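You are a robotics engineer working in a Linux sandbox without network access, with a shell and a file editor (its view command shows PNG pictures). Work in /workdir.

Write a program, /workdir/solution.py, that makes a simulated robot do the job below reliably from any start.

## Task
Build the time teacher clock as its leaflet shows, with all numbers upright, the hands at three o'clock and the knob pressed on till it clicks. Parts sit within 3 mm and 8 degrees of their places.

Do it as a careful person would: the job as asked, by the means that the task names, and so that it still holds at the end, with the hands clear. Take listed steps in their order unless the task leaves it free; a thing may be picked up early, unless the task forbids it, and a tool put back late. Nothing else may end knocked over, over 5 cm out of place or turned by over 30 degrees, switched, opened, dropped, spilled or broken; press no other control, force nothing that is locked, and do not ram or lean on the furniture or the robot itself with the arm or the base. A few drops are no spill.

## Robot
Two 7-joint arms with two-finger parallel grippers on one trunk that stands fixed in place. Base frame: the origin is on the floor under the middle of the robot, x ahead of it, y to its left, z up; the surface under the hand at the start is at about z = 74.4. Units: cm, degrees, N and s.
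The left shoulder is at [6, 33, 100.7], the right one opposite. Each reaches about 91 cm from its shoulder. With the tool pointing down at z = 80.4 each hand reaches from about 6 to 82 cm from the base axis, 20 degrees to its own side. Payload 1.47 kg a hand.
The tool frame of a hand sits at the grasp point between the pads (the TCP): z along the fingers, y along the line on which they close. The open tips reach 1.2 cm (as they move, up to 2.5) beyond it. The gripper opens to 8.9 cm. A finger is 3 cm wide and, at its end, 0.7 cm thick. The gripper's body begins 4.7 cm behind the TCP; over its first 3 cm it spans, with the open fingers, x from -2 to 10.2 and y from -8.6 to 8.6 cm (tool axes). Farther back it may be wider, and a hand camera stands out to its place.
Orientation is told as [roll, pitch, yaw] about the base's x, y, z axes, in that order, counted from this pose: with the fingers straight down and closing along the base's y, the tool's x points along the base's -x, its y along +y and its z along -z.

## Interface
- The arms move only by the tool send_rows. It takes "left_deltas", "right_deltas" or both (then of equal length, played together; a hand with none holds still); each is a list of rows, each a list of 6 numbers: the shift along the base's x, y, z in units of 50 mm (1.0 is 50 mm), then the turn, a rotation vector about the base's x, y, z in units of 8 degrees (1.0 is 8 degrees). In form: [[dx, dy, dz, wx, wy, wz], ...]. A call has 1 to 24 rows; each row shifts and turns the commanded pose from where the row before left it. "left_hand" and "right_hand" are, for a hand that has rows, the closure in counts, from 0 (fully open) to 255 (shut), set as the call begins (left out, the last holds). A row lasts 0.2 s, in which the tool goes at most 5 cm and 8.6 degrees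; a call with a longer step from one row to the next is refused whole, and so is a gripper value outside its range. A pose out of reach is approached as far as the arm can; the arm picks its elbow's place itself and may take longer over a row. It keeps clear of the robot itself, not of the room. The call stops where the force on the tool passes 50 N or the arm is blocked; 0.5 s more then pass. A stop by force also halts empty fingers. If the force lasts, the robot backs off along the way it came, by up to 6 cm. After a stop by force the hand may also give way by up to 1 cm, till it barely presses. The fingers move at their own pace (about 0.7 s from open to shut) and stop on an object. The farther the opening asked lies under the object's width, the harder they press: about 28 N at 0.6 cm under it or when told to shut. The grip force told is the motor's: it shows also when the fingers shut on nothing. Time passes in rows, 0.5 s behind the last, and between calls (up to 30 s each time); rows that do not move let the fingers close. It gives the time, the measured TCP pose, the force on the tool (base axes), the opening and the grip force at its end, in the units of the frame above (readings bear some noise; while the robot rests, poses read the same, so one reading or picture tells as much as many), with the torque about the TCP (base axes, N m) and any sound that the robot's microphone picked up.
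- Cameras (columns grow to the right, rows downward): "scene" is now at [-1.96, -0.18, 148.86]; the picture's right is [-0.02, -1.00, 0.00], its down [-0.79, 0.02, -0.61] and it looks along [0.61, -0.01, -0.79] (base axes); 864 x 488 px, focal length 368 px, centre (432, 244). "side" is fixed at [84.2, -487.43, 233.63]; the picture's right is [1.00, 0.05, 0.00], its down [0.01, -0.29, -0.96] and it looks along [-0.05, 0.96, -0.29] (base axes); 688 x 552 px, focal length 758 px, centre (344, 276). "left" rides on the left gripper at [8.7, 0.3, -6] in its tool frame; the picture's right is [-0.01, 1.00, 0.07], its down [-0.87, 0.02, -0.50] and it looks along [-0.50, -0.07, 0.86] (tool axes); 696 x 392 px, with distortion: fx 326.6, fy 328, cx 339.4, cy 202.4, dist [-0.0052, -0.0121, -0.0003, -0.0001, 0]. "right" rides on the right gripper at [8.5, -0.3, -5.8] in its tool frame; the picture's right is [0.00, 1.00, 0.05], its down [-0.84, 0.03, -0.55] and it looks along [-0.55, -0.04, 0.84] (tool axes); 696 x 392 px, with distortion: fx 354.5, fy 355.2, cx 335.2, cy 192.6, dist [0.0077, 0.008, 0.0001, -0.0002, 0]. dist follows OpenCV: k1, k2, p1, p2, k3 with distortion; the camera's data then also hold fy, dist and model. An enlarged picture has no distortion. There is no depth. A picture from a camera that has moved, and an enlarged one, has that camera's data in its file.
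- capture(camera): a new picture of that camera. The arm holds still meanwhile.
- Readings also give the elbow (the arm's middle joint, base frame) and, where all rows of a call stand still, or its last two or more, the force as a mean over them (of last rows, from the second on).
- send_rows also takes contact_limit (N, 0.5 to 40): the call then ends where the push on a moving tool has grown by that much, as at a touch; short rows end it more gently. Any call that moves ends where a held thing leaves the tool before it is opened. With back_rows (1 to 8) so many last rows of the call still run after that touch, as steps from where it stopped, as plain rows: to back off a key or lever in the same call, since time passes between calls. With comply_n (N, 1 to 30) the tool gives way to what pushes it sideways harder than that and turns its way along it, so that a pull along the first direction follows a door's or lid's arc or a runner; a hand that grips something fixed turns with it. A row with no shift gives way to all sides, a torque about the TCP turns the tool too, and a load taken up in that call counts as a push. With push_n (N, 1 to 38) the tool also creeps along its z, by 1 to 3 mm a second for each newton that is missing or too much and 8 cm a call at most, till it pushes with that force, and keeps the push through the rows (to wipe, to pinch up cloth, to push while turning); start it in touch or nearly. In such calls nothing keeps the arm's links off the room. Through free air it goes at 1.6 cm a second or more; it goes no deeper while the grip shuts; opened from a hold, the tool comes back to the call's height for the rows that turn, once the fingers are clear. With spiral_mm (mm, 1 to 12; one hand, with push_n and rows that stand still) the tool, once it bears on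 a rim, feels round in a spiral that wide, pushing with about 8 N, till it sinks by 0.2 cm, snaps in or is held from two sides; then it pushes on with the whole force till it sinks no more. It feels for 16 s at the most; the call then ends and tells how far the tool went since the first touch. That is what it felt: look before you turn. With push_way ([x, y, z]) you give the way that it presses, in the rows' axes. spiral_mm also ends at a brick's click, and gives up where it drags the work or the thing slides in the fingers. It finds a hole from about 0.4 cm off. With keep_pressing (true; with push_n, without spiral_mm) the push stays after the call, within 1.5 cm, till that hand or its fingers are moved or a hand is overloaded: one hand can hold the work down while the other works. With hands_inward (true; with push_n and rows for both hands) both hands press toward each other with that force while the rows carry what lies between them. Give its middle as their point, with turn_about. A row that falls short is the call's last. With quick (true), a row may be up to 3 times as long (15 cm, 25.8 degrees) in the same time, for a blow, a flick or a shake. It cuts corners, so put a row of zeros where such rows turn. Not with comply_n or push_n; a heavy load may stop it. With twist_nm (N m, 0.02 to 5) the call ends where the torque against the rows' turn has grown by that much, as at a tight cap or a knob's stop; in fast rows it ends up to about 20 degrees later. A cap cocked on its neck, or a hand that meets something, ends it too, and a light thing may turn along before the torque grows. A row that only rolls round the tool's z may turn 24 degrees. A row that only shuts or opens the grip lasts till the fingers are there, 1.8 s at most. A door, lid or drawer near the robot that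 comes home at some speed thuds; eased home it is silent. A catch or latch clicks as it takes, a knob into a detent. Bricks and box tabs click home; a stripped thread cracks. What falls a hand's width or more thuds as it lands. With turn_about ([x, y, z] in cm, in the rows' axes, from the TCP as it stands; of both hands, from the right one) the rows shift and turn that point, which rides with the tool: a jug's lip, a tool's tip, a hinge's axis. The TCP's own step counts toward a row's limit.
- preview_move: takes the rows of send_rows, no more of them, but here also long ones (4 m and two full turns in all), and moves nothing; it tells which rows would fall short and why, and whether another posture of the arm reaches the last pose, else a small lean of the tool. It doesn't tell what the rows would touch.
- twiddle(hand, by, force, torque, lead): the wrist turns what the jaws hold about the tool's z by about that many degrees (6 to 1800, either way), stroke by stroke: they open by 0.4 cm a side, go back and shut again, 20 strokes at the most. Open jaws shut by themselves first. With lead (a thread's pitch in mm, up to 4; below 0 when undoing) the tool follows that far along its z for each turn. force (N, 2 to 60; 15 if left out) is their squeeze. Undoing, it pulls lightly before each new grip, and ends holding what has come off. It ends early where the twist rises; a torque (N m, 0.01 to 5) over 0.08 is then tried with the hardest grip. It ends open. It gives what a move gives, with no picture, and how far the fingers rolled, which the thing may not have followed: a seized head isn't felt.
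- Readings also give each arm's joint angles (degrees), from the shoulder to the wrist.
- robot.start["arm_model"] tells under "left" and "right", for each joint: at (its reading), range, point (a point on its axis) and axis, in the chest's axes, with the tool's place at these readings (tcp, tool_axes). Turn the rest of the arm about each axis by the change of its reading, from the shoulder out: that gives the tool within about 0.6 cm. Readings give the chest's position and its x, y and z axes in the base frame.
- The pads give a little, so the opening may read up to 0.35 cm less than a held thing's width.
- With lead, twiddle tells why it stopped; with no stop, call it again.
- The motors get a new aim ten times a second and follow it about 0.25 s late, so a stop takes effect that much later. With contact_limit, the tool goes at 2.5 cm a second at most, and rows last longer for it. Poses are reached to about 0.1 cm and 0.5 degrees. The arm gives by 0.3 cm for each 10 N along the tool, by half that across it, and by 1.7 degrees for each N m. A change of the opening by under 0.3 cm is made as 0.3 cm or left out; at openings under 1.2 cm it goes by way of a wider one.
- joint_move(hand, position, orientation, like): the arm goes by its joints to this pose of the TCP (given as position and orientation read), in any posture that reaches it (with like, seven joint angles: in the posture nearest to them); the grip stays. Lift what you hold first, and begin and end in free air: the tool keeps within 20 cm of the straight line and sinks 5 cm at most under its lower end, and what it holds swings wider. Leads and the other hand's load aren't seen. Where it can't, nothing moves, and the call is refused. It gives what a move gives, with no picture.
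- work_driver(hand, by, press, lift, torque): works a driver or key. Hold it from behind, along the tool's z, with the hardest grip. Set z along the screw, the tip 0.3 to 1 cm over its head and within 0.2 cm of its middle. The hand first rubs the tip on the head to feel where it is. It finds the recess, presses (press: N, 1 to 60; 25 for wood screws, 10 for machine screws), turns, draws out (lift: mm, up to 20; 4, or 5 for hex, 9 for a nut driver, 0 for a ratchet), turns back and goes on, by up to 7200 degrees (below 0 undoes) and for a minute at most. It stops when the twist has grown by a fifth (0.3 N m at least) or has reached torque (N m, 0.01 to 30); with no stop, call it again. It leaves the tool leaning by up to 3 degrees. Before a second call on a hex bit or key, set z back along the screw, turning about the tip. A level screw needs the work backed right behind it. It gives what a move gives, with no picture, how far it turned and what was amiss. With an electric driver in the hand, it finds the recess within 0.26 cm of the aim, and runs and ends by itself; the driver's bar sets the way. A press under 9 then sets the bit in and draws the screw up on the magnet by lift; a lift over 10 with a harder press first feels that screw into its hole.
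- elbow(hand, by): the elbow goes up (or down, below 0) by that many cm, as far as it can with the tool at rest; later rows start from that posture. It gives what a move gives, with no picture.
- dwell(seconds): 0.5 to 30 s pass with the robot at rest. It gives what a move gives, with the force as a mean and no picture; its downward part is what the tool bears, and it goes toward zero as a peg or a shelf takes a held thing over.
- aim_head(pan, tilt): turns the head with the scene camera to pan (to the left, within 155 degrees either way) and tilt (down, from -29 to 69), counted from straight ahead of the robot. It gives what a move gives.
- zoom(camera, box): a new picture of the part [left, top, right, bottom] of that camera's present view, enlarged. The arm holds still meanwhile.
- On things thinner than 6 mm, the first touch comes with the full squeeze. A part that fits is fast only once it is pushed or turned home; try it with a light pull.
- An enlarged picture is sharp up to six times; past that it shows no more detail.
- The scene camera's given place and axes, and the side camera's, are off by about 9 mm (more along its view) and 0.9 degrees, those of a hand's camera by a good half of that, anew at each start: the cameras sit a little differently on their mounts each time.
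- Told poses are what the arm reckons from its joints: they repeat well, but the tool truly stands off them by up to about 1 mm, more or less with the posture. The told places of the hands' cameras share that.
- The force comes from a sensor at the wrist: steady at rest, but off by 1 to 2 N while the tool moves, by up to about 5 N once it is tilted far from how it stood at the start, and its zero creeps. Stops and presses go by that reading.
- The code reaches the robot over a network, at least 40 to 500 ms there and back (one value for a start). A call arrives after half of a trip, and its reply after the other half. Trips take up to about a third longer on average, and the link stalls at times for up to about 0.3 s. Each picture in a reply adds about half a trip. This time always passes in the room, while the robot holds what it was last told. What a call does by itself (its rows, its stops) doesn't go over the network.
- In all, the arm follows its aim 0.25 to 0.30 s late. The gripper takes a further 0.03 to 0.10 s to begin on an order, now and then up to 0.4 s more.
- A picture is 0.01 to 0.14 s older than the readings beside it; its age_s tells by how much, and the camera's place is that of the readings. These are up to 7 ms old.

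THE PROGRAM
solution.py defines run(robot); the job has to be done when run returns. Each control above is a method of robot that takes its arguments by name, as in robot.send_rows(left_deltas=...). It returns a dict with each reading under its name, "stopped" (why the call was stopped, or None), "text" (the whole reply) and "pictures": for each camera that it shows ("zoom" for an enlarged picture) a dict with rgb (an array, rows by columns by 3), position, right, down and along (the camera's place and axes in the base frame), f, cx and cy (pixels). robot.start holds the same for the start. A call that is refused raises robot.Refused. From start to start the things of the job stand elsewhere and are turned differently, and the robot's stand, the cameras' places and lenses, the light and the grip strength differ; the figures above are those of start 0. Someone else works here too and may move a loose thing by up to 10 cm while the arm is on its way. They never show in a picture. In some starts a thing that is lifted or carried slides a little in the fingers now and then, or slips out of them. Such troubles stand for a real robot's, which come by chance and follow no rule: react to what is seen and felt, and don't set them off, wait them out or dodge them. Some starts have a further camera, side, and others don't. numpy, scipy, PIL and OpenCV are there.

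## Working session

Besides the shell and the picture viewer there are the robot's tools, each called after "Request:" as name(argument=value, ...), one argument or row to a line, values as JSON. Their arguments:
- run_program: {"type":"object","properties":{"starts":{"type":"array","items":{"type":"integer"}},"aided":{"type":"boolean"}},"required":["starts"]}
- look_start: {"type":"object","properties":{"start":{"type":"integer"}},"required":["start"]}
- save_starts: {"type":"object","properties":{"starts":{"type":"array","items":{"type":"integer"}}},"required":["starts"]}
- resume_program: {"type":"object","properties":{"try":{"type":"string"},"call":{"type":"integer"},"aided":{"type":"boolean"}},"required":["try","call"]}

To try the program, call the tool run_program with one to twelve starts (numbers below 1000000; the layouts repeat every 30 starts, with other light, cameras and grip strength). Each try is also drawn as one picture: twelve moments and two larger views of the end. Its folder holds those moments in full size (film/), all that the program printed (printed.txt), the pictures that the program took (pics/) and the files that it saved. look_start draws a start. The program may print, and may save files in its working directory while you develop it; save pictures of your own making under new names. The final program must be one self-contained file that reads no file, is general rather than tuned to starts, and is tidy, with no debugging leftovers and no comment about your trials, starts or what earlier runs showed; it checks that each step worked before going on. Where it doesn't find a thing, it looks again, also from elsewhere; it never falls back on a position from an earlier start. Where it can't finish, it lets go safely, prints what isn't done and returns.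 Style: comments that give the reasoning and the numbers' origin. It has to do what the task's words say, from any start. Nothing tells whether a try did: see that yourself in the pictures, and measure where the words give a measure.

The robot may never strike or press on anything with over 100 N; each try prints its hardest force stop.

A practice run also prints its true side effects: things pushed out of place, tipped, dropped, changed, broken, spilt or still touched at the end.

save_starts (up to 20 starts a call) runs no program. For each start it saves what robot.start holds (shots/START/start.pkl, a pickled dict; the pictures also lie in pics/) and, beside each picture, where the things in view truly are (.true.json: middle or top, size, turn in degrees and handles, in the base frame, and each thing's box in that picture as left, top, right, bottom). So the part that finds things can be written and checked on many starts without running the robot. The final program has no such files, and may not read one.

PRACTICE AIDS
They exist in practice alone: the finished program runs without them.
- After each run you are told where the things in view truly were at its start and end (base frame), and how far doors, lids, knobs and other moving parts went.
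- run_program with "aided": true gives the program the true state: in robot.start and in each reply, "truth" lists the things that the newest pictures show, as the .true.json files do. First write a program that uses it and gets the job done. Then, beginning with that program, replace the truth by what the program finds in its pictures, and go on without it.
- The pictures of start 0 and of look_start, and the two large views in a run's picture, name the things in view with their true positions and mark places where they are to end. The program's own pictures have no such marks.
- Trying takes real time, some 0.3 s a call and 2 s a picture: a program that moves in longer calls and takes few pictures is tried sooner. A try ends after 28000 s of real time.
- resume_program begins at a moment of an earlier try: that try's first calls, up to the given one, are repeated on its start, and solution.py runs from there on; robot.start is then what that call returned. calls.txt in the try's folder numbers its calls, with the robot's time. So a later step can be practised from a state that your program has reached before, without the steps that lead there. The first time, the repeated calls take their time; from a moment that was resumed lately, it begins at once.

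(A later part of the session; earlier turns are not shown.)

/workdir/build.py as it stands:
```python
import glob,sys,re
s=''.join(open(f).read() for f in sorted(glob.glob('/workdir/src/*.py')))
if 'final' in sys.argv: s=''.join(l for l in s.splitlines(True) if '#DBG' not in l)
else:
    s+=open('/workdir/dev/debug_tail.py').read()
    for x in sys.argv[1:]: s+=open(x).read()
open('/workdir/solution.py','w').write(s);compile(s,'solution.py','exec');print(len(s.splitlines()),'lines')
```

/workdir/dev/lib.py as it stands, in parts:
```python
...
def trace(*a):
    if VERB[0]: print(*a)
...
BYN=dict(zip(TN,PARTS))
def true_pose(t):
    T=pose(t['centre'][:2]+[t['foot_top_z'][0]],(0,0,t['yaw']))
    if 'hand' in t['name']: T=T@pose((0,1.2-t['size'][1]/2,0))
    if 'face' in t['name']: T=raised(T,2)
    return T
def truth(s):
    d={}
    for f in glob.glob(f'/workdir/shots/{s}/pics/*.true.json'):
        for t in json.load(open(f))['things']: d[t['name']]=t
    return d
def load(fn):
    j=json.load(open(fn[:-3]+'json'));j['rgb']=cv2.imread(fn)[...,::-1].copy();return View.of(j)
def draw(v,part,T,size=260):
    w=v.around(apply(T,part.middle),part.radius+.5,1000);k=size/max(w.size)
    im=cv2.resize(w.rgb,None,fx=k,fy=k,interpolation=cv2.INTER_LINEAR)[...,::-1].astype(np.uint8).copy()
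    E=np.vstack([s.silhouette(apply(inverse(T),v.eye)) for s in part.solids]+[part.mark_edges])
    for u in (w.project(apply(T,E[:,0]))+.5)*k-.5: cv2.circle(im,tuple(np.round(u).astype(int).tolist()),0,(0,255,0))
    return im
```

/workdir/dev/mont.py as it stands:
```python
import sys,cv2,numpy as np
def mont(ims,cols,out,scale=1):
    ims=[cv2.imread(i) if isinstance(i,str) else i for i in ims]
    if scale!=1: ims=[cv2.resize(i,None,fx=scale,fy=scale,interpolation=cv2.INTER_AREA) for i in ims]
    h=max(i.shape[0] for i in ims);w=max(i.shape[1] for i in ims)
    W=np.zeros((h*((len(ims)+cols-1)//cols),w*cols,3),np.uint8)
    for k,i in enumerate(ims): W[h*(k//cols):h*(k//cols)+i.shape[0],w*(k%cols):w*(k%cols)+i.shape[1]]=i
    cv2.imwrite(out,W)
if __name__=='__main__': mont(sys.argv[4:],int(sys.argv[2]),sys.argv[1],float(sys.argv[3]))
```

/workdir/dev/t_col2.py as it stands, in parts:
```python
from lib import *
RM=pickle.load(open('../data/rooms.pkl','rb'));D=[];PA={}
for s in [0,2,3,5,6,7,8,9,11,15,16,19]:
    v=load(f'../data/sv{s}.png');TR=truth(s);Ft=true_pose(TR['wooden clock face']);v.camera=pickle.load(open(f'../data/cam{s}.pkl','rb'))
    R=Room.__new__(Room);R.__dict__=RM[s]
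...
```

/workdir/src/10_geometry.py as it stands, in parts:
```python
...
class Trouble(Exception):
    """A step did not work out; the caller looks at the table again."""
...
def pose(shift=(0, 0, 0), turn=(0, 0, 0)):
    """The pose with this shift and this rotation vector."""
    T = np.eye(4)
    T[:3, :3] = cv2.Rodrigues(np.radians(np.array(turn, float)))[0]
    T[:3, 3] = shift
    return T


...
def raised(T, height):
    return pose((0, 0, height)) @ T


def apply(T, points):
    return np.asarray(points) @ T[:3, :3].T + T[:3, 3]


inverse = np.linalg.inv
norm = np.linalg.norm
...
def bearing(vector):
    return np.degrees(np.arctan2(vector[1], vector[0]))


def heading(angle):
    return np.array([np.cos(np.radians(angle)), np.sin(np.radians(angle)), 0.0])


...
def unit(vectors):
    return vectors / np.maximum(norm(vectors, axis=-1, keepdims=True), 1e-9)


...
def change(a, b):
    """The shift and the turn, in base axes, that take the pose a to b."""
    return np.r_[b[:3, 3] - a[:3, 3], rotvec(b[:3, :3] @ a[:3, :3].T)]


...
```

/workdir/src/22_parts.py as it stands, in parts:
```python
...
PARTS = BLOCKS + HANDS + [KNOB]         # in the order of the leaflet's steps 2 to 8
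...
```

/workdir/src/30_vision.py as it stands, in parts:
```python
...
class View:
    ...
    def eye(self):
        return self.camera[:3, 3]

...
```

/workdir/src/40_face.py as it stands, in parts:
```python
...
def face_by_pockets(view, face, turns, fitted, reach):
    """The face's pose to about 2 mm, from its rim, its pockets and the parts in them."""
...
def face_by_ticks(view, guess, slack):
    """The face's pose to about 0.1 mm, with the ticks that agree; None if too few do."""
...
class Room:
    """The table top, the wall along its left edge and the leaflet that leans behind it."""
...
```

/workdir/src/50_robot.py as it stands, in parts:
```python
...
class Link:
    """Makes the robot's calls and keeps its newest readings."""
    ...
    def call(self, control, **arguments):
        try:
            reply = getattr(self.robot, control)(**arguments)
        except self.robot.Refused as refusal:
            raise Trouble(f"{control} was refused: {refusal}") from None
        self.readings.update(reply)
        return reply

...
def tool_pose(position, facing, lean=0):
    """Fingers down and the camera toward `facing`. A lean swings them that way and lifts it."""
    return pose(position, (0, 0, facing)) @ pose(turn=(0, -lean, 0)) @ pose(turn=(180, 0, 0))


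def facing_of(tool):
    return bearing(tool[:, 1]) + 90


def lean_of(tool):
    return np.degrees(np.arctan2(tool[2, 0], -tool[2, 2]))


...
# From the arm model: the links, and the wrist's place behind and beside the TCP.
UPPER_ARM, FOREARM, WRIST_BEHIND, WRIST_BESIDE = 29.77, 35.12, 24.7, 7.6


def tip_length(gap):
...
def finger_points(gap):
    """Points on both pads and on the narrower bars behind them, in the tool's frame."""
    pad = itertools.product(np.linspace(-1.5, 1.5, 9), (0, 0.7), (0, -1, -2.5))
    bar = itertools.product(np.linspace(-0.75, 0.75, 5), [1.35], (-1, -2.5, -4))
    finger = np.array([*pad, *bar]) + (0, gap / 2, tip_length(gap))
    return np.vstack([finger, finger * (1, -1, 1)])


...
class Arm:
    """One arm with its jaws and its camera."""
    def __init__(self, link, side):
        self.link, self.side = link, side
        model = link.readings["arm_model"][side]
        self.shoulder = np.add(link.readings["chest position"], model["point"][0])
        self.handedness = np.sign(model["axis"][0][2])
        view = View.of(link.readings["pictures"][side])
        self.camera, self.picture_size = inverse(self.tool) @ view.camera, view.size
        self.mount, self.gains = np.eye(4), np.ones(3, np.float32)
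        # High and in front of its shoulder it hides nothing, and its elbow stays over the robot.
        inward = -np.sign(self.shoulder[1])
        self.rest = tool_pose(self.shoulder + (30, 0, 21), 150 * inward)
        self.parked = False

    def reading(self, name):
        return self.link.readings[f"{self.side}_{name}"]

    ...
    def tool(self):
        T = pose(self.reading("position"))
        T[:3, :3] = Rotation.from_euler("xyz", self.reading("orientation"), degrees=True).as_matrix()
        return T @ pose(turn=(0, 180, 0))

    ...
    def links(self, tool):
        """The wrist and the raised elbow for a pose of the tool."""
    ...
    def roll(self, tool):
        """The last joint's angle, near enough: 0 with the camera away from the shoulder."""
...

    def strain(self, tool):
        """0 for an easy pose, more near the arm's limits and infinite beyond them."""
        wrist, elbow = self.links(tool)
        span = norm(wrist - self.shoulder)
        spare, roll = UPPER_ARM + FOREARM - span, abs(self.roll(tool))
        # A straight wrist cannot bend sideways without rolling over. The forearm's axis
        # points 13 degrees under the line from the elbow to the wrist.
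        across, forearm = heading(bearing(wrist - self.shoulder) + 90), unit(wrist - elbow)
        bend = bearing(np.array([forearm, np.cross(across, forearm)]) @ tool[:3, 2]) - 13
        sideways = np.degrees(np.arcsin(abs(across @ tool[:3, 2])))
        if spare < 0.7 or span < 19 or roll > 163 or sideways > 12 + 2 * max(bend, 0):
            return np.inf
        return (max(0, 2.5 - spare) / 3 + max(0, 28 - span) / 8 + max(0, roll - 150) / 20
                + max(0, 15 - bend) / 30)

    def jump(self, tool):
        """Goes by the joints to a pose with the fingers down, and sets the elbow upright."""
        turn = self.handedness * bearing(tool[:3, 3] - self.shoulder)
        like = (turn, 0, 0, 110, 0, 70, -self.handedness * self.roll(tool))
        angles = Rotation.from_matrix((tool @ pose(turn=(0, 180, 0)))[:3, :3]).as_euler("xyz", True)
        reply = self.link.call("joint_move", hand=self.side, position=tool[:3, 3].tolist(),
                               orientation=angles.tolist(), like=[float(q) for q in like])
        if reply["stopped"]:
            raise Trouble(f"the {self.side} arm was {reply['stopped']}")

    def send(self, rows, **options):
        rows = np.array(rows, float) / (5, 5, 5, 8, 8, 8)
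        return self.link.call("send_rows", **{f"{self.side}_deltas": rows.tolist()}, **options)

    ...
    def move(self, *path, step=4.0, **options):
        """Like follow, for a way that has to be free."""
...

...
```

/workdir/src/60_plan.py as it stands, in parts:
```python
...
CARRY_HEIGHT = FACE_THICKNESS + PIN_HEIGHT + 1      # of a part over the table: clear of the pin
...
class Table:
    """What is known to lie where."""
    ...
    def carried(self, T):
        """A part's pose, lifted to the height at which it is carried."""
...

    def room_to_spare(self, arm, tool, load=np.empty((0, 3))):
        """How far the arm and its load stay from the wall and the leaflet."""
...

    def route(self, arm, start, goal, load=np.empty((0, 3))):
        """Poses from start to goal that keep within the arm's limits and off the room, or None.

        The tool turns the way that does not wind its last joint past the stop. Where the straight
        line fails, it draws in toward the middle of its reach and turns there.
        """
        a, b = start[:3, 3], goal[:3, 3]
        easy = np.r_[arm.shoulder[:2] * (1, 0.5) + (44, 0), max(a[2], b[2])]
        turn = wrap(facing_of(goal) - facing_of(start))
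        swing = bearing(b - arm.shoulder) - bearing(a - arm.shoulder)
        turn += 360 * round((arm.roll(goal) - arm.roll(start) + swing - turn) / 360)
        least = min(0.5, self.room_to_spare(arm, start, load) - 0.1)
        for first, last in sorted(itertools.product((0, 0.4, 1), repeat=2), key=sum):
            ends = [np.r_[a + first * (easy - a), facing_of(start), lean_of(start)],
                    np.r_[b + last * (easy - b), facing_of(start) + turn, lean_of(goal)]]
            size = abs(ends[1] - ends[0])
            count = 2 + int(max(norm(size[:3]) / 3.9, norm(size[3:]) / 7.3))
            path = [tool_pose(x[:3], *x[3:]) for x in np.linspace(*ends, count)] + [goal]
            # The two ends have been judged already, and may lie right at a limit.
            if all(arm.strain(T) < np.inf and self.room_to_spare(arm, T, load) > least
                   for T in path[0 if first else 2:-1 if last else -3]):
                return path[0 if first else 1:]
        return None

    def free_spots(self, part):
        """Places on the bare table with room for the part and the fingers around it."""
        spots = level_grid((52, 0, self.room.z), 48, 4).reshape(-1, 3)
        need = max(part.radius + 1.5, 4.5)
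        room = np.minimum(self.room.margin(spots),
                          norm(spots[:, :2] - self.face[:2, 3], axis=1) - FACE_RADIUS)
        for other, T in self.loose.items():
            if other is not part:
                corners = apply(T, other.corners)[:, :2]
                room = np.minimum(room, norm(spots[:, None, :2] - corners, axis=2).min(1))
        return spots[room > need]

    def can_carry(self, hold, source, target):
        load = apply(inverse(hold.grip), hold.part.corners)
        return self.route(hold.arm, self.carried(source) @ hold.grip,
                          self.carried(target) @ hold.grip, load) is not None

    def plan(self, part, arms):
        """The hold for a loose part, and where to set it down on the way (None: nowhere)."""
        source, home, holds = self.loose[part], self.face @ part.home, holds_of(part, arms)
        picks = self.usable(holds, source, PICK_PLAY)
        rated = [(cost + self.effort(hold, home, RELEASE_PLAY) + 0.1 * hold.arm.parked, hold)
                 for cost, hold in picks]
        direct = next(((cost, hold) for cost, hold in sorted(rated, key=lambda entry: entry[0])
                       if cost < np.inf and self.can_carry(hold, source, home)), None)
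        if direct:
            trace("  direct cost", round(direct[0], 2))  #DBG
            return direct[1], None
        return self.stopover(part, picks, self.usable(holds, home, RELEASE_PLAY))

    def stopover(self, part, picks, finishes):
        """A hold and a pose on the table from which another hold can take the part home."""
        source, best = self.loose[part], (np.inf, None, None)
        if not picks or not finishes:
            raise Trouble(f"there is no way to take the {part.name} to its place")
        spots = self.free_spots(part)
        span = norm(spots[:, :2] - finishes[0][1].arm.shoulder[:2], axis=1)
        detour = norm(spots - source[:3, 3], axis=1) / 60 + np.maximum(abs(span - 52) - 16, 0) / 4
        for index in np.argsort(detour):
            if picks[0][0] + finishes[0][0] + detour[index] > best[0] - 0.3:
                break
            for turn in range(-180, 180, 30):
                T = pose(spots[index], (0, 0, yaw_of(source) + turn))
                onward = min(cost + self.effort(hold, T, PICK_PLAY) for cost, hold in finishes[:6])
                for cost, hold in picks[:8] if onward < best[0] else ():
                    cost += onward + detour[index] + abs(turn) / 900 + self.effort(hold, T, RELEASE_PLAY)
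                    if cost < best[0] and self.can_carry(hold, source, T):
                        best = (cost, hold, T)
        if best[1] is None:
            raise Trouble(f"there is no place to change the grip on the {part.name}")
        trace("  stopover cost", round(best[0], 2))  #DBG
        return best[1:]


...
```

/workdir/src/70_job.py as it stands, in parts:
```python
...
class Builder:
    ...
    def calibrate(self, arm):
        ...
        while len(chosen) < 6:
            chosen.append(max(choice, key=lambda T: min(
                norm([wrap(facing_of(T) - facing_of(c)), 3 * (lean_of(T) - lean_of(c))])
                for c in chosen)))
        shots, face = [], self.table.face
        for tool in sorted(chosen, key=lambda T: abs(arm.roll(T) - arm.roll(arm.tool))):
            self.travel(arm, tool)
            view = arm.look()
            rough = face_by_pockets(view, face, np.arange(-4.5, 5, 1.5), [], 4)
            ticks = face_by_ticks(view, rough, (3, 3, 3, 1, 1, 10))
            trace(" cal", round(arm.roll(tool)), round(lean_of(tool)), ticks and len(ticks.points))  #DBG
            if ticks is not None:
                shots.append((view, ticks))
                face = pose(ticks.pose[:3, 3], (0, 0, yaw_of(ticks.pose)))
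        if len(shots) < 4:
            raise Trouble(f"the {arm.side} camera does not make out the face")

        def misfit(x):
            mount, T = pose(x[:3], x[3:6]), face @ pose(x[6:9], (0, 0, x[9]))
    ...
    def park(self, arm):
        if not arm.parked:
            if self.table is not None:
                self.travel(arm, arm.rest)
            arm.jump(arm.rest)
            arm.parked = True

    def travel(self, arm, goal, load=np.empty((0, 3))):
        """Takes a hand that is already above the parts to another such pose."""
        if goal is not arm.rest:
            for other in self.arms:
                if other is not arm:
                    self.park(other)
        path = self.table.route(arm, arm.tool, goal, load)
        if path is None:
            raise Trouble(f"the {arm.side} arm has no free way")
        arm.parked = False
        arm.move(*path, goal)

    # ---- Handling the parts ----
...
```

```bash
cd /workdir
python3 - <<'E'
s=open('/workdir/src/50_robot.py').read()
a=s.index('    def jump(self, tool):');b=s.index('    def send(self')
s=s[:a]+'''    def chain(self, joints):
        """The tool's pose at these joint angles, and a point and the axis of each joint."""
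        model, T, lines = self.model, pose(self.chest), []
        for point, axis, turn in zip(model["point"], model["axis"], joints - model["at"]):
            lines.append((apply(T, point), T[:3, :3] @ axis))
            T = T @ pose(point, turn * axis) @ pose(-point)
        end = pose(model["tcp"])
        end[:3, :3] = model["tool_axes"].T
        return T @ end, *np.array(lines).transpose(1, 0, 2)

    def posture(self, tool):
        """The joint angles for a pose, with the elbow upright and so well away from the wall."""
        wrist, elbow = self.links(tool)
        out = unit((wrist - self.shoulder) * (1, 1, 0))
        upper, lower, fingers = (bearing((v[2], v @ out)) for v in
                                 (elbow - self.shoulder, wrist - elbow, -tool[:3, 2]))
        upper, lower = upper - UPPER_KINK, lower + LOWER_KINK
        joints = np.array([self.handedness * bearing(out), upper, 0, lower - upper, 0,
                           fingers + 180 - lower, -self.handedness * self.roll(tool)])
        ease = np.array([1, 1, 0.03, 1, 1, 1, 1])      # the third joint swings the elbow
        for _ in range(40):
            at, points, axes = self.chain(joints)
            error = change(at, tool)
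            if norm(error) < 0.02:
                break
            slopes = np.c_[np.radians(np.cross(axes, at[:3, 3] - points)), axes].T
            step = ease * (slopes.T @ np.linalg.solve(slopes * ease @ slopes.T + 1e-4 * np.eye(6), error))
            joints = np.clip(joints + step / max(1, norm(step) / 15), *(self.model["range"] + (3, -3)).T)
        return joints

    def jump(self, tool):
        """Goes by the joints. Long ways are made so, since rows let the elbow wander."""
        angles = Rotation.from_matrix((tool @ pose(turn=(0, 180, 0)))[:3, :3]).as_euler("xyz", True)
        reply = self.link.call("joint_move", hand=self.side, position=tool[:3, 3].tolist(),
                               orientation=angles.tolist(), like=self.posture(tool).tolist())
        if reply["stopped"]:
            raise Trouble(f"the {self.side} arm was {reply['stopped']}")

'''+s[b:]
s=s.replace('''        model = link.readings["arm_model"][side]
        self.shoulder = np.add(link.readings["chest position"], model["point"][0])
        self.handedness = np.sign(model["axis"][0][2])
''','''        self.model = {key: np.array(value) for key, value in link.readings["arm_model"][side].items()}
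        self.chest = np.array(link.readings["chest position"])
        self.shoulder = self.chest + self.model["point"][0]
        self.handedness = np.sign(self.model["axis"][0, 2])
''')
s=s.replace("self.shoulder + (30, 0, 21), 150 * inward","self.shoulder + (30, 2 * inward, 21), 140 * inward")
s=s.replace("29.77, 35.12, 24.7, 7.6\n","29.77, 35.12, 24.7, 7.6\nUPPER_KINK, LOWER_KINK = 10.2, 12.8     # between each link's own axis and the line of its ends\n")
s=s.replace('''        # A straight wrist cannot bend sideways without rolling over. The forearm's axis
        # points 13 degrees under the line from the elbow to the wrist.
''','''        # A straight wrist cannot bend sideways without rolling over.
''').replace("@ tool[:3, 2]) - 13","@ tool[:3, 2]) - LOWER_KINK")
open('/workdir/src/50_robot.py','w').write(s)

s=open('/workdir/src/60_plan.py').read()
a=s.index('    def route(self');b=s.index('    def free_spots')
s=s[:a]+'''    def route(self, arm, joints, goal, load, splits=3):
        """Poses by which joint moves lead from these joint angles to the goal, or None.

        The joints turn evenly, so the tool swings in an arc. That arc has to keep off the room
        and over the parts, and a load has to stay low and about upright in case it slips.
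        """
        last = arm.posture(goal)
        swing = [arm.chain(q)[0] for q in np.linspace(joints, last, 17)]
        spare = [self.room_to_spare(arm, T, load) for T in swing]
        lows = [apply(T, np.vstack([finger_points(4), load]))[:, 2].min() for T in swing]
        floor = min(lows[0], lows[-1], self.room.z + CARRY_HEIGHT + 1) - 0.3
        steady = max(lows) < max(lows[0], lows[-1]) + 3 and max(abs(T[2, 1]) for T in swing) < 0.3
        if (min(spare) > min(2, spare[0] - 0.2, spare[-1] - 0.2) and min(lows) > floor
                and (steady or not len(load))):
            return [goal]
        middle = (swing[0][:3, 3] + goal[:3, 3]) / 2 + (0, 0, 0.5 * splits)
        easy = np.r_[arm.shoulder[:2] * (1, 0.5) + (44, 0), middle[2]]      # mid reach
        for upright, share in itertools.product((0, 0.5, 1), (0, 0.3, 0.6, 1)) if splits else ():
            lean = (lean_of(swing[0]) + lean_of(goal)) / 2 * (1 - upright)
            via = tool_pose(middle + share * (easy - middle), facing_of(swing[8]), lean)
            if arm.strain(via) < 1 and self.room_to_spare(arm, via, load) > 1 + splits:
                first = self.route(arm, joints, via, load, splits - 1)
                second = first and self.route(arm, arm.posture(via), goal, load, splits - 1)
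                if second:
                    return first + second
        return None

'''+s[b:]
a=s.index('    def can_carry');b=s.index('    def plan(')
s=s[:a]+s[b:]
s=s.replace('''        direct = next(((cost, hold) for cost, hold in sorted(rated, key=lambda entry: entry[0])
                       if cost < np.inf and self.can_carry(hold, source, home)), None)
        if direct:
            trace("  direct cost", round(direct[0], 2))  #DBG
            return direct[1], None
''','''        cost, hold = min(rated, key=lambda entry: entry[0], default=(np.inf, None))
        trace("  direct cost", round(cost, 2))  #DBG
        if cost < np.inf:
            return hold, None
''').replace(" and self.can_carry(hold, source, T):",":")
open('/workdir/src/60_plan.py','w').write(s)

s=open('/workdir/src/70_job.py').read()
s=s.replace('''            if self.table is not None:
                self.travel(arm, arm.rest)
            arm.jump(arm.rest)
''','''            if self.table is None:
                arm.jump(arm.rest)
            else:
                self.travel(arm, arm.rest)
''').replace('self.table.route(arm, arm.tool, goal, load)','self.table.route(arm, np.array(arm.reading("joint angles")), goal, load)').replace('''        arm.move(*path, goal)
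''','''        for tool in path:
            arm.jump(tool)
''')
s=s.replace('''            rough = face_by_pockets(view, face, np.arange(-4.5, 5, 1.5), [], 4)
            ticks = face_by_ticks(view, rough, (3, 3, 3, 1, 1, 10))
''','''            for height in (0, 0.8, -0.8, 1.6, -1.6, 2.4, -2.4):
                rough = face_by_pockets(view, raised(face, height), np.arange(-4.5, 5, 1.5), [], 4)
                ticks = face_by_ticks(view, rough, (3, 3, 3, 1, 1, 10))
                if ticks is not None and len(ticks.points) > 30:
                    break
''').replace('ticks and len(ticks.points))','height, ticks and len(ticks.points))')
open('/workdir/src/70_job.py','w').write(s)
E
cat > dev/t_plan.py <<'E'
from lib import *
RM=pickle.load(open('../data/rooms.pkl','rb'))
class Rb: pass
E=np.empty((0,3))
for s in RM:
    TR=truth(s);rb=Rb();rb.start=pickle.load(open(f'../shots/{s}/start.pkl','rb'));L=Link(rb);arms=[Arm(L,x) for x in('left','right')]
    R=Room.__new__(Room);R.__dict__=RM[s];tb=Table(R,true_pose(TR['wooden clock face']))
    tb.loose={p:true_pose(TR[n]) for n,p in BYN.items()};o=[];t0=time.time();at={a:a.rest for a in arms};Q=[];err=[]
    def go(a,T,load=E):
        r=tb.route(a,a.posture(at[a]),T,load);at[a]=T
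        for x in r or []: Q.append(a.posture(x));err.append(norm(change(a.chain(Q[-1])[0],x)))
        return str(len(r)) if r else 'X'
    for p in PARTS:
        x=''
        for k in range(4):
            try: h,T=tb.plan(p,arms)
            except Trouble as e: x+='NOWAY';break
            x+=f'{h.arm.side[0]}{lean_of(h.grip):.0f}:'
            for a in arms:
                if a is not h.arm and at[a] is not a.rest: x+=go(a,a.rest)
            x+=go(h.arm,tb.carried(tb.loose[p])@h.grip)+go(h.arm,tb.carried(tb.face@p.home if T is None else T)@h.grip,apply(inverse(h.grip),p.corners))
            if T is None: break
            tb.loose[p]=T;x+='>'
        o.append(x);del tb.loose[p];tb.fitted.append(p)
    print(s,f'{time.time()-t0:.0f}s',' '.join(o),np.min(Q,0).round(),np.max(Q,0).round(),round(max(err),2),flush=True)
E
cd dev && python3 t_plan.py
```

```text
0 2s l0:11 l0:11 r0:111 r0:11 l15:111 r15:112 r0:11 r37:25 r0:31 r0:11 r8:11 l0:111 r0:111 l0:111 r0:111 [ -11.  -26.   -2.   52.  -33.   12. -153.] [ 60.  63.   3. 136.  47. 106. 131.] 0.02
2 1s r0:11 r37:31>l0:111 l0:11 l0:11 l0:11 r0:111 r0:11 l0:111 r0:111 l0:111 r8:111 l0:111 r0:111 l0:111 r30:112 [ -10.  -26.   -1.   59.  -16.   21. -147.] [ 55.  60.   2. 146.  53. 106. 140.] 0.01
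3 2s l22:11 l15:11 r0:111 l0:111 l0:11 r0:111 l0:111 l0:11 l0:11 r0:111>l8:111 r37:112 r0:21>r22:22 r8:11 l0:111 l15:11 [  -9.  -26.   -1.   46.  -26.    1. -150.] [ 60.  66.   5. 142.  38. 106. 124.] 0.02
5 2s l8:11 l8:12 r0:111 l0:111 r0:111 r0:11 l0:111 l0:11 r0:111>l0:111 l15:11 l0:21 l8:11 r15:112 l0:111 l0:11 [ -15.  -26.   -0.   48.   -9.   42. -162.] [ 59.  60.   1. 127.  17. 106. 150.] 0.02
6 2s r0:11 r0:11 r0:11 l0:111 l0:11 r0:111 r0:11 l0:111 r0:111 l0:111 r15:112 l8:111 l0:11 r0:111 l0:111 [  -9.  -26.   -1.   54.  -20.   31. -162.] [ 63.  57.   0. 138.  15. 106. 141.] 0.02
7 1s r8:11 l8:113 l0:11 l0:11 r0:111 l0:111 l0:11 r15:111 r15:12 r0:11 r0:11 l0:111 l0:11 r0:111 r0:11 [ -16.  -26.   -0.   51.  -15.   38. -140.] [ 59.  59.   0. 149.  14. 106. 143.] 0.02
8 1s r22:12 l37:114 r8:112 r8:11 r0:11 l0:111 NOWAY r15:112 l0:111 l0:11 l22:21>l8:21 l22:11 r15:111 l0:111 r8:111 [ -13.  -26.   -4.   42.  -56.    6. -136.] [ 54.  64.   3. 130.  39. 106. 140.] 0.02
9 2s r0:11 l15:111>r0:111 r0:11 r0:11 l8:111 r0:111 r0:11 l0:111 l8:12 r0:111 l15:112 r0:111 r0:11 l15:111 r0:111 [ -13.  -26.   -0.   45.  -13.   26. -157.] [ 47.  61.   0. 153.  16. 106. 133.] 0.0
11 1s r8:11 r15:12 r0:21 r0:11 l0:111 l0:11 l0:11 l8:12 l0:11 r15:111 r22:23 l37:113 r15:111 r0:21 l8:111 [ -10.  -26.   -2.   55.  -28.   17. -147.] [ 52.  60.   4. 136.  53. 106. 140.] 0.02
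15 36s l-8:11 r0:111 r0:11 l0:111 l0:11 l0:11 r0:111 l0:111 l8:4X r0:111 r0:11 r0:11 l0:111 r0:111 r30:XX [ -21.  -26.   -0.   43.   -8.   36. -144.] [ 46.  63.   0. 154.   1. 106. 136.] 0.02
16 1s l0:11 r-8:111 r8:11 l0:111 r0:111 r0:11 r0:11 l0:111 r0:111 l8:111 l0:11 l0:11 l0:11 r0:111 r0:11 [ -16.  -26.   -0.   57.   -7.   37. -140.] [ 59.  56.   0. 152.   7. 106. 151.] 0.01
19 1s l0:11 r15:112 r22:11 l0:111 l15:12 r22:111 l22:111 l15:11 l0:11 r0:111 l0:111 l0:11 r8:111 l0:111 r8:111 [  -5.  -26.   -1.   47.  -25.   32. -142.] [ 49.  60.   1. 142.  18. 106. 131.] 0.01
```

```bash
cd /workdir/dev && sed -e 's/^for s in RM:/for s in [15]:/' -e "s/r=tb.route(a,a.posture(at\[a\]),T,load);/r=tb.route(a,a.posture(at[a]),T,load,2);r or print([(X[:3,3].round(),round(a.roll(X)),round(lean_of(X)),round(tb.room_to_spare(a,X,load),1),round(a.strain(X),2),a.posture(X).round()) for X in (at[a],T)]);/" t_plan.py > t_tmp.py && echo "print(R.sheet,R.wall)" >> t_tmp.py && python3 t_tmp.py | sed 's/np.float64//g'
```

```text
[(array([79., 25., 83.]), -6, 8, (3.7), (0.27), array([ 6., 61.,  0., 49.,  1., 62., -6.])), (array([56.,  5., 83.]), -152, 8, (21.2), (0.11), array([  28.,   34.,    0.,   91.,    4.,   62., -154.]))]
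[(array([56., -5., 82.]), -29, 0, (15.5), 0.0, array([ 29.,  30.,  -0., 102.,  -0.,  48.,  29.])), (array([ 85., -33.,  83.]), 36, 30, (2.4), 0.0, array([ -4.,  60.,   1.,  58.,  25.,  40., -51.]))]
[(array([ 85., -33.,  83.]), 36, 30, (2.4), 0.0, array([ -4.,  60.,   1.,  58.,  25.,  40., -51.])), (array([56., -5., 83.]), -102, 30, (19.4), 0.0, array([ 40.,  33.,  -1.,  97., -34.,  60., 120.]))]
15 5s l-8:11 r0:111 r0:11 l0:111 l0:11 l0:11 r0:111 l0:111 l8:3X r0:111 r0:11 r0:11 l0:111 r0:111 r30:XX [ -21.  -26.   -0.   43.   -8.   36. -144.] [ 46.  63.   0. 154.   1. 106. 136.] 0.02
[[ 76.535 -24.949  73.   ]
 [ 89.986 -25.889  99.463]
 [ 92.916  16.008  99.463]
 [ 79.465  16.949  73.   ]] [[  -1.      -0.029   -0.    -104.927]
 [  -0.029    1.      -0.     -73.266]
 [  -0.      -0.      -1.       3.   ]
 [   0.       0.       1.    -223.   ]
 [   0.029   -1.       0.      53.266]
 [   1.       0.029    0.    -295.073]]
```

```bash
cd /workdir/dev && cat >> t_tmp.py <<'E'
for a,A,B in [(arms[0],(79,25,83,-12,8),(56,5,83,-181,8)),(arms[1],(56,-5,82,0,0),(85,-33,83,32,30))]:
    qa,qb=[a.posture(tool_pose(x[:3],*x[3:])) for x in(A,B)]
    for q in np.linspace(qa,qb,9):
        T=a.chain(q)[0];print(T[:3,3].round(1),round(tb.room_to_spare(a,T),1),round(a.strain(T),2))
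E
python3 t_tmp.py | tail -18
```

```text
[79. 25. 83.] 4.2 0.12
[76.9 21.6 83. ] 1.4 0.0
[74.6 18.5 83.1] 4.6 0.0
[72.  15.6 83.1] 6.6 0.0
[69.2 12.9 83.1] 8.7 0.0
[66.1 10.5 83.1] 11.4 0.0
[62.9  8.3 83.1] 14.5 0.0
[59.5  6.5 83.1] 18.2 0.0
[56.  5. 83.] 22.3 0.17
[56. -5. 82.] 15.7 0.0
[60.4 -6.5 82.1] 12.1 0.0
[64.8 -8.7 82.2] 8.6 0.0
[ 69.  -11.4  82.2] 5.4 0.0
[ 73.  -14.7  82.4] 2.6 0.0
[ 76.6 -18.5  82.5] 0.1 0.0
[ 79.9 -22.9  82.6] -1.9 0.0
[ 82.7 -27.7  82.8] -2.7 0.0
[ 85. -33.  83.] 2.0 0.0
```

```bash
cd /workdir && python3 - <<'E'
s=open('/workdir/src/60_plan.py').read()
a=s.index('    def route(self');b=s.index('    def free_spots')
s=s[:a]+'''    def route(self, arm, joints, goal, load):
        """Poses by which joint moves lead from these joint angles to the goal, or None.

        The joints turn evenly, so the tool swings in an arc. Where that comes near the room, the
        hand first draws back toward the robot. Where it sags or soars, it is split in the middle.
        """
        ends = (arm.chain(joints)[0], goal)
        least = min(2.2, *(self.room_to_spare(arm, T, load) for T in ends)) - 0.3
        inward = [heading(bearing(arm.shoulder * (1, 0.75, 1) - T[:3, 3])) for T in ends]
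        hanging = np.vstack([finger_points(4), load])
        for draws in sorted(itertools.product((0, 8, 16, 24), repeat=2), key=sum):
            ahead = [pose(by * way) @ T for T, way, by in zip(ends, inward, draws) if by] + [goal]
            path, first = [], joints
            while len(path + ahead) < 9:
                last = arm.posture(ahead[0])
                swing = [arm.chain(q)[0] for q in np.linspace(first, last, 21)]
                lows = np.array([apply(T, hanging)[:, 2].min() for T in swing])
                floor = min(lows[0], lows[-1], self.room.z + CARRY_HEIGHT + 1)
                if lows.min() < floor - 0.3 or lows.max() > max(lows[0], lows[-1]) + 3:
                    ahead.insert(0, raised(swing[10], (lows[0] + lows[-1]) / 2 + 0.7 - lows[10]))
                    continue
                if min(self.room_to_spare(arm, T, load) for T in swing) < least:
                    break
                path, first = path + [ahead.pop(0)], last
                if not ahead:
                    return path
        return None

'''+s[b:]
open('/workdir/src/60_plan.py','w').write(s)
E
cd dev && python3 t_plan.py && cd .. && python3 build.py
```

```text
0 2s l0:11 l0:11 r0:111 r0:11 l15:111 r15:112 r0:11 r37:24 r0:31 r0:11 r8:11 l0:111 r0:111 l0:111 r0:111 [ -11.  -26.   -2.   51.  -33.   40. -153.] [ 60.  63.   1. 136.  30. 106. 131.] 0.01
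2 1s r0:11 r37:21>l0:111 l0:11 l0:11 l0:11 r0:111 r0:11 l0:111 r0:111 l0:111 r8:111 l0:111 r0:111 l0:111 r30:113 [ -10.  -26.   -1.   59.  -11.   32. -147.] [ 55.  60.   2. 146.  53. 106. 140.] 0.01
3 2s l22:11 l15:11 r0:111 l0:111 l0:11 r0:111 l0:111 l0:11 l0:11 r0:111>l8:111 r37:112 r0:21>r22:22 r8:11 l0:111 l15:11 [  -9.  -26.   -1.   46.  -26.    1. -150.] [ 60.  66.   5. 142.  36. 106. 124.] 0.02
5 2s l8:11 l8:12 r0:111 l0:111 r0:111 r0:11 l0:111 l0:11 r0:111>l0:111 l15:11 l0:21 l8:11 r15:112 l0:111 l0:11 [ -15.  -26.   -0.   48.   -9.   42. -162.] [ 59.  60.   1. 127.  17. 106. 150.] 0.0
6 2s r0:11 r0:11 r0:11 l0:111 l0:11 r0:111 r0:11 l0:111 r0:111 l0:111 r15:112 l8:111 l0:11 r0:111 l0:111 [  -9.  -26.   -1.   54.  -20.   31. -162.] [ 63.  57.   0. 138.  15. 106. 141.] 0.02
7 2s r8:11 l8:112 l0:11 l0:11 r0:111 l0:111 l0:11 r15:111 r15:12 r0:11 r0:11 l0:111 l0:11 r0:111 r0:11 [ -16.  -26.   -0.   51.  -15.   38. -140.] [ 59.  59.   0. 149.  14. 106. 143.] 0.02
8 1s r22:12 l37:114 r8:112 r8:11 r0:11 l0:111 NOWAY r15:112 l0:111 l0:11 l22:21>l8:21 l22:11 r15:111 l0:111 r8:111 [ -13.  -26.   -1.   42.  -28.   24. -136.] [ 54.  64.   2. 130.  39. 106. 140.] 0.02
9 2s r0:11 l15:111>r0:111 r0:11 r0:11 l8:111 r0:111 r0:11 l0:111 l8:12 r0:111 l15:112 r0:111 r0:11 l15:111 r0:111 [ -13.  -26.   -0.   45.  -13.   26. -157.] [ 47.  61.   0. 153.  16. 106. 133.] 0.0
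11 1s r8:11 r15:12 r0:21 r0:11 l0:111 l0:11 l0:11 l8:12 l0:11 r15:111 r22:22 l37:113 r15:111 r0:21 l8:111 [ -10.  -26.   -2.   55.  -28.   31. -147.] [ 52.  60.   1. 136.  46. 106. 140.] 0.02
15 2s l-8:11 r0:111 r0:11 l0:111 l0:11 l0:11 r0:111 l0:111 l8:23 r0:111 r0:11 r0:11 l0:111 r0:111 r30:XX [ -21.  -26.   -0.   43.   -8.   36. -154.] [ 46.  63.   0. 154.   4. 106. 136.] 0.02
16 2s l0:11 r-8:111 r8:11 l0:111 r0:111 r0:11 r0:11 l0:111 r0:111 l8:111 l0:11 l0:11 l0:11 r0:111 r0:11 [ -16.  -26.   -0.   57.   -7.   37. -140.] [ 59.  56.   0. 152.   7. 106. 151.] 0.01
19 1s l0:11 r15:112 r22:11 l0:111 l15:12 r22:111 l22:111 l15:11 l0:11 r0:111 l0:111 l0:11 r8:111 l0:111 r8:111 [  -5.  -26.   -1.   47.  -25.   32. -142.] [ 49.  60.   1. 142.  18. 106. 131.] 0.01
1416 lines
```

Request:
run_program(
  starts=[0],
)

```text
start 0: the program ran to its end; ended at 148 s after 101 calls; force stops 0; side effects: none; picture: runs/011_start0/film.png
truly, at the start (base frame, cm): wooden clock face middle [61.7, -8.5, 77.0], turned 80.0 degrees; number one block middle [68.3, 6.2, 75.5], turned 156.0 degrees; number two block middle [68.6, 30.4, 75.5], turned -70.0 degrees; number three block middle [70.1, -28.7, 75.5], turned -147.0 degrees; number four block middle [63.9, -34.4, 75.5], turned -98.0 degrees; number five block middle [75.8, 22.0, 75.5], turned 53.0 degrees; number six block middle [78.4, -38.3, 75.5], turned 176.0 degrees; number seven block middle [60.6, -25.8, 75.5], turned 104.0 degrees; number eight block middle [76.5, 8.4, 75.5], turned -48.0 degrees; number nine block middle [35.8, 18.0, 75.5], turned 19.0 degrees; number ten block middle [48.3, -29.3, 75.5], turned 160.0 degrees; number eleven block middle [78.2, -28.5, 75.5], turned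 38.0 degrees; number twelve block middle [61.4, 30.2, 75.5], turned -6.0 degrees; short clock hand middle [59.2, -43.2, 74.9], turned 71.0 degrees; long clock hand middle [65.2, 16.9, 74.9], turned -104.0 degrees; centre knob middle [55.3, 6.1, 75.4], turned 26.0 degrees
truly, at the end (base frame, cm): wooden clock face middle [61.7, -8.5, 77.0], turned 80.0 degrees; number one block middle [54.1, -2.2, 76.7], turned 80.0 degrees; number two block middle [58.5, 0.7, 76.7], turned 78.0 degrees; number three block middle [63.3, 1.2, 76.7], turned 79.0 degrees; number four block middle [64.3, -29.3, 75.5], turned -97.0 degrees; number five block middle [75.8, 22.0, 75.5], turned 53.0 degrees; number six block middle [78.4, -38.3, 75.5], turned 176.0 degrees; number seven block middle [60.6, -25.8, 75.5], turned 104.0 degrees; number eight block middle [76.5, 8.4, 75.5], turned -48.0 degrees; number nine block middle [35.8, 18.0, 75.5], turned 19.0 degrees; number ten block middle [48.3, -29.3, 75.5], turned 160.0 degrees; number eleven block middle [78.2, -28.5, 75.5], turned 38.0 degrees; number twelve block middle [61.4, 30.2, 75.5], turned -6.0 degrees; short clock hand middle [59.2, -43.2, 74.9], turned 71.0 degrees; long clock hand middle [65.2, 16.9, 74.9], turned -104.0 degrees; centre knob middle [55.3, 6.1, 75.4], turned 26.0 degrees
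Not finished: the number 4 block is not in the jaws
cpu 12 calls 101
```

```bash
cd /workdir && grep -v -e '^      #' -e '^   off' -e survey runs/011_start0/trace.txt | cut -c1-200; grep -A12 -m1 jaws runs/011_start0/trace.txt | sed 's/ q \[.*el \[[^]]*\]//' | cut -c1-250; tail -14 runs/011_start0/trace.txt | grep '#' | sed 's/ q \[.*el \[[^]]*\]//'
```

```text
 cal -149 -5 0.8 60
 cal -108 35 0 60
 cal -54 -5 0 60
 cal 44 35 0 60
 cal 56 -5 0 60
 cal 125 15 0 60
 calibrated left [ 0.564  0.15   0.038  0.514  0.033 -0.507  0.111 -0.62  -0.105  0.456] 0.26
 face [61.764 -8.524 76.448] 79.85
 cal 125 15 0 60
 cal 46 35 0 60
 cal 1 -5 0 53
 cal -63 15 0 60
 cal -137 35 0 53
 cal -149 -5 0 60
 calibrated right [-0.248 -0.068 -0.534  0.22  -0.187  0.435 -0.539 -0.045  0.331 -0.441] 0.28
 face [61.851 -8.61  76.624] 79.14
number 1 block
  direct cost 0.1
  pick left lean 0 width 2.94 score 0.97 [-0.2   0.03  0.   -0.   -0.    0.53]
  grip 2.92 2.94 27.1 [0.2, 0.5, 0.6]
  face 41 [-0.095  0.143 -0.175  0.001  0.     0.623]
  jaws 0.81 [ 0.06 -0.02 -0.04 -0.03 -0.23  2.46] free 0.9 [-0.15  0.03 -0.27 -0.05 -1.29  0.13]
  sunk 0.92 stopped in row 9 (left hand): the force on the tool changed by as much as was asked; the commanded pose now lies on the row's line, as far along as the tool got
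  face 51 [ 0.04  -0.026  0.001 -0.    -0.001  0.101]
  placed 0.88 [ 0.15  0.03 -0.14  0.19 -0.18 -1.43]
number 2 block
  direct cost 0.0
  pick left lean 0 width 2.7 score 0.93 [-0.43  0.2  -0.03 -0.   -0.   -0.19]
  grip 2.68 2.7 27.6 [0.0, 0.1, 0.6]
  face 31 [ 0.011 -0.019 -0.002 -0.    -0.    -0.057]
  jaws 0.77 [ 0.04  0.01 -0.08 -0.04  0.13  1.48] free 0.81 [-0.13  0.04 -0.26 -0.08 -0.31  0.6 ]
  sunk 0.04 stopped in row 15 (left hand): the force on the tool changed by as much as was asked; the commanded pose now lies on the row's line, as far along as the tool got
  face 32 [ 0.026 -0.012  0.043 -0.    -0.     0.011]
  placed 0.83 [ 0.07  0.12 -0.2  -0.25 -0.09 -1.66]
number 3 block
  direct cost 0.7
  pick right lean 0 width 3.17 score 0.81 [ 0.13 -0.04 -0.02 -0.   -0.    1.44]
  grip 3.2 3.17 27.5 [0.2, 0.3, 0.4]
  face 24 [-0.072 -0.006  0.136  0.001  0.    -0.79 ]
  jaws 0.75 [-0.17  0.02 -0.03 -0.02 -0.01 -2.36] free 0.77 [-0.23  0.02 -0.09 -0.03 -0.22 -2.08]
  sunk 0.54 stopped in row 12 (right hand): the force on the tool changed by as much as was asked; the commanded pose now lies on the row's line, as far along as the tool got
  face 25 [ 0.017  0.002 -0.013  0.001 -0.     0.048]
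  placed 0.72 [-0.19  0.27 -0.45  0.   -0.11 -0.18]
number 4 block
  direct cost 0.79
  pick right lean 0 width 2.41 score 0.87 [ 0.21 -0.08 -0.02 -0.   -0.   -0.64]
  grip 1.56 2.41 0.1 [-0.2, 0.1, 0.6]
  jaws 0.81 [ 0.06 -0.02 -0.04 -0.03 -0.23  2.46] free 0.9 [-0.15  0.03 -0.27 -0.05 -1.29  0.13]
      # 55 send l 3 {} t 77.1 [54.48, -2.4, 80.2] [-0.5, 0.2, 17.7] F [-0.4, 0.4, 0.6] gap 2.92 27.9 
   off [-0.05  0.06 -0.09 -0.13 -0.1  -0.02]
      # 56 send l 1 {} t 77.9 [54.59, -2.54, 80.3] [-0.5, 0.2, 17.7] F [0.0, 0.3, 0.6] gap 2.92 27.9 
   off [ 0.06 -0.08  0.06 -0.13 -0.1  -0.02]
      # 57 send l 16 {'contact_limit': 8} t 80.3 [54.63, -2.55, 80.11] [-0.4, 0.2, 17.7] F [0.1, 0.4, 1.2] gap 2.92 27.5 ["stopped in row 9 (left hand): the force on the tool changed by as much as was asked; the commanded pose now lies on the row's l
   off [ 0.1  -0.09  1.32 -0.04 -0.07 -0.02]
  sunk 0.92 stopped in row 9 (left hand): the force on the tool changed by as much as was asked; the commanded pose now lies on the row's line, as far along as the tool got
      # 58 send l 1 {'left_hand': 154} t 81.4 [54.5, -2.56, 80.08] [-0.4, 0.2, 17.7] F [-0.3, 0.3, 0.3] gap 3.52 0.1 
      # 59 send l 2 {} t 82.5 [54.58, -2.56, 85.18] [-0.4, 0.3, 17.7] F [0.1, 0.2, -0.4] gap 3.52 0.0 
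   off [ 0.08  0.    0.1  -0.03  0.1  -0.  ]
      # 60 zoom left
  face 51 [ 0.04  -0.026  0.001 -0.    -0.001  0.101]
      # 94 join r 0 {} t 140.5 [63.87, -34.44, 84.42] [0.2, 0.2, -98.0] F [0.3, 0.2, 0.5] gap 3.76 0.1 
      # 95 send r 1 {'right_hand': 157} t 141.3 [63.87, -34.44, 84.4] [0.1, 0.2, -98.0] F [0.3, 0.3, 0.5] gap 3.44 0.0 
      # 96 zoom right
      # 97 send r 1 {} t 142.6 [63.94, -34.61, 80.93] [-0.1, -0.3, -99.0] F [0.2, 0.4, 0.1] gap 3.44 0.1 
      # 98 send r 1 {'contact_limit': 5} t 144.2 [64.02, -34.49, 78.6] [-0.1, 0.2, -98.5] F [-0.1, 0.3, 0.0] gap 3.44 0.1 
      # 99 send r 3 {'contact_limit': 5} t 145.4 [64.09, -34.57, 78.19] [-0.1, 0.2, -99.0] F [-0.1, 0.0, 0.9] gap 3.44 0.1 
      # 100 send r 1 {'right_hand': 209} t 146.4 [64.09, -34.54, 78.19] [0.0, -0.3, -99.0] F [-0.2, 0.1, 0.6] gap 1.56 0.1 
      # 101 send r 3 {} t 147.7 [64.06, -34.55, 84.38] [0.1, 0.2, -99.0] F [0.1, 0.2, 0.2] gap 1.56 0.1 
```

```bash
cd /workdir && cat >> dev/lib.py <<'E'
def kept(run):
    d=glob.glob(f'/workdir/runs/{run}')[0];K,M,H,T=pickle.load(open(d+'/kept.pkl','rb'))
    side={int(l.split()[1]):l.split()[3] for l in open(d+'/trace.txt') if l.startswith('      #') and l.split()[2]=='zoom'}
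    for k in K:
        fn=f"{d}/pics/{k['call']:03d}_zoom.png"
        if not os.path.exists(fn): k['view']=None;continue
        v=load(fn);v.camera=k['camera'];k['side']=side[k['call']];v.rgb=v.rgb*M.get(k['side'],H)[1];k['view']=v;k['part']=PARTS[k['part']]
    return [k for k in K if k['view'] is not None]
import os
E
sed -i 's/\[...,::-1\].astype(np.uint8).copy()/[...,::-1].clip(0,255).astype(np.uint8).copy()/' dev/lib.py
cat > dev/show.py <<'E'
from lib import *
K=kept(sys.argv[1]);tags=sys.argv[2].split(',')
mont([draw(k['view'],k['part'],k['pose'],int(sys.argv[4]) if len(sys.argv)>4 else 260) for k in K if k['tag'] in tags],int(sys.argv[3]),'/workdir/pics/a.png')
E
cd dev; python3 show.py 011_start0 pick,jaws,home 3 380; python3 mont.py ../pics/b.png 2 1 ../runs/011_start0/pics/054_zoom.png ../runs/011_start0/pics/060_zoom.png; cat ../runs/011_start0/pics/054_zoom.json
```

```text
[ WARN:0@0.010] global loadsave.cpp:275 findDecoder imread_('../runs/011_start0/pics/054_zoom.png'): can't open/read file: check file path/integrity
[ WARN:0@0.010] global loadsave.cpp:275 findDecoder imread_('../runs/011_start0/pics/060_zoom.png'): can't open/read file: check file path/integrity
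Traceback (most recent call last):
  File "/workdir/dev/mont.py", line 9, in <module>
    if __name__=='__main__': mont(sys.argv[4:],int(sys.argv[2]),sys.argv[1],float(sys.argv[3]))
                             ~~~~^^^^^^^^^^^^^^^^^^^^^^^^^^^^^^^^^^^^^^^^^^^^^^^^^^^^^^^^^^^^^^
  File "/workdir/dev/mont.py", line 5, in mont
    h=max(i.shape[0] for i in ims);w=max(i.shape[1] for i in ims)
  File "/workdir/dev/mont.py", line 5, in <genexpr>
    h=max(i.shape[0] for i in ims);w=max(i.shape[1] for i in ims)
          ^^^^^^^
AttributeError: 'NoneType' object has no attribute 'shape'
cat: ../runs/011_start0/pics/054_zoom.json: No such file or directory
```

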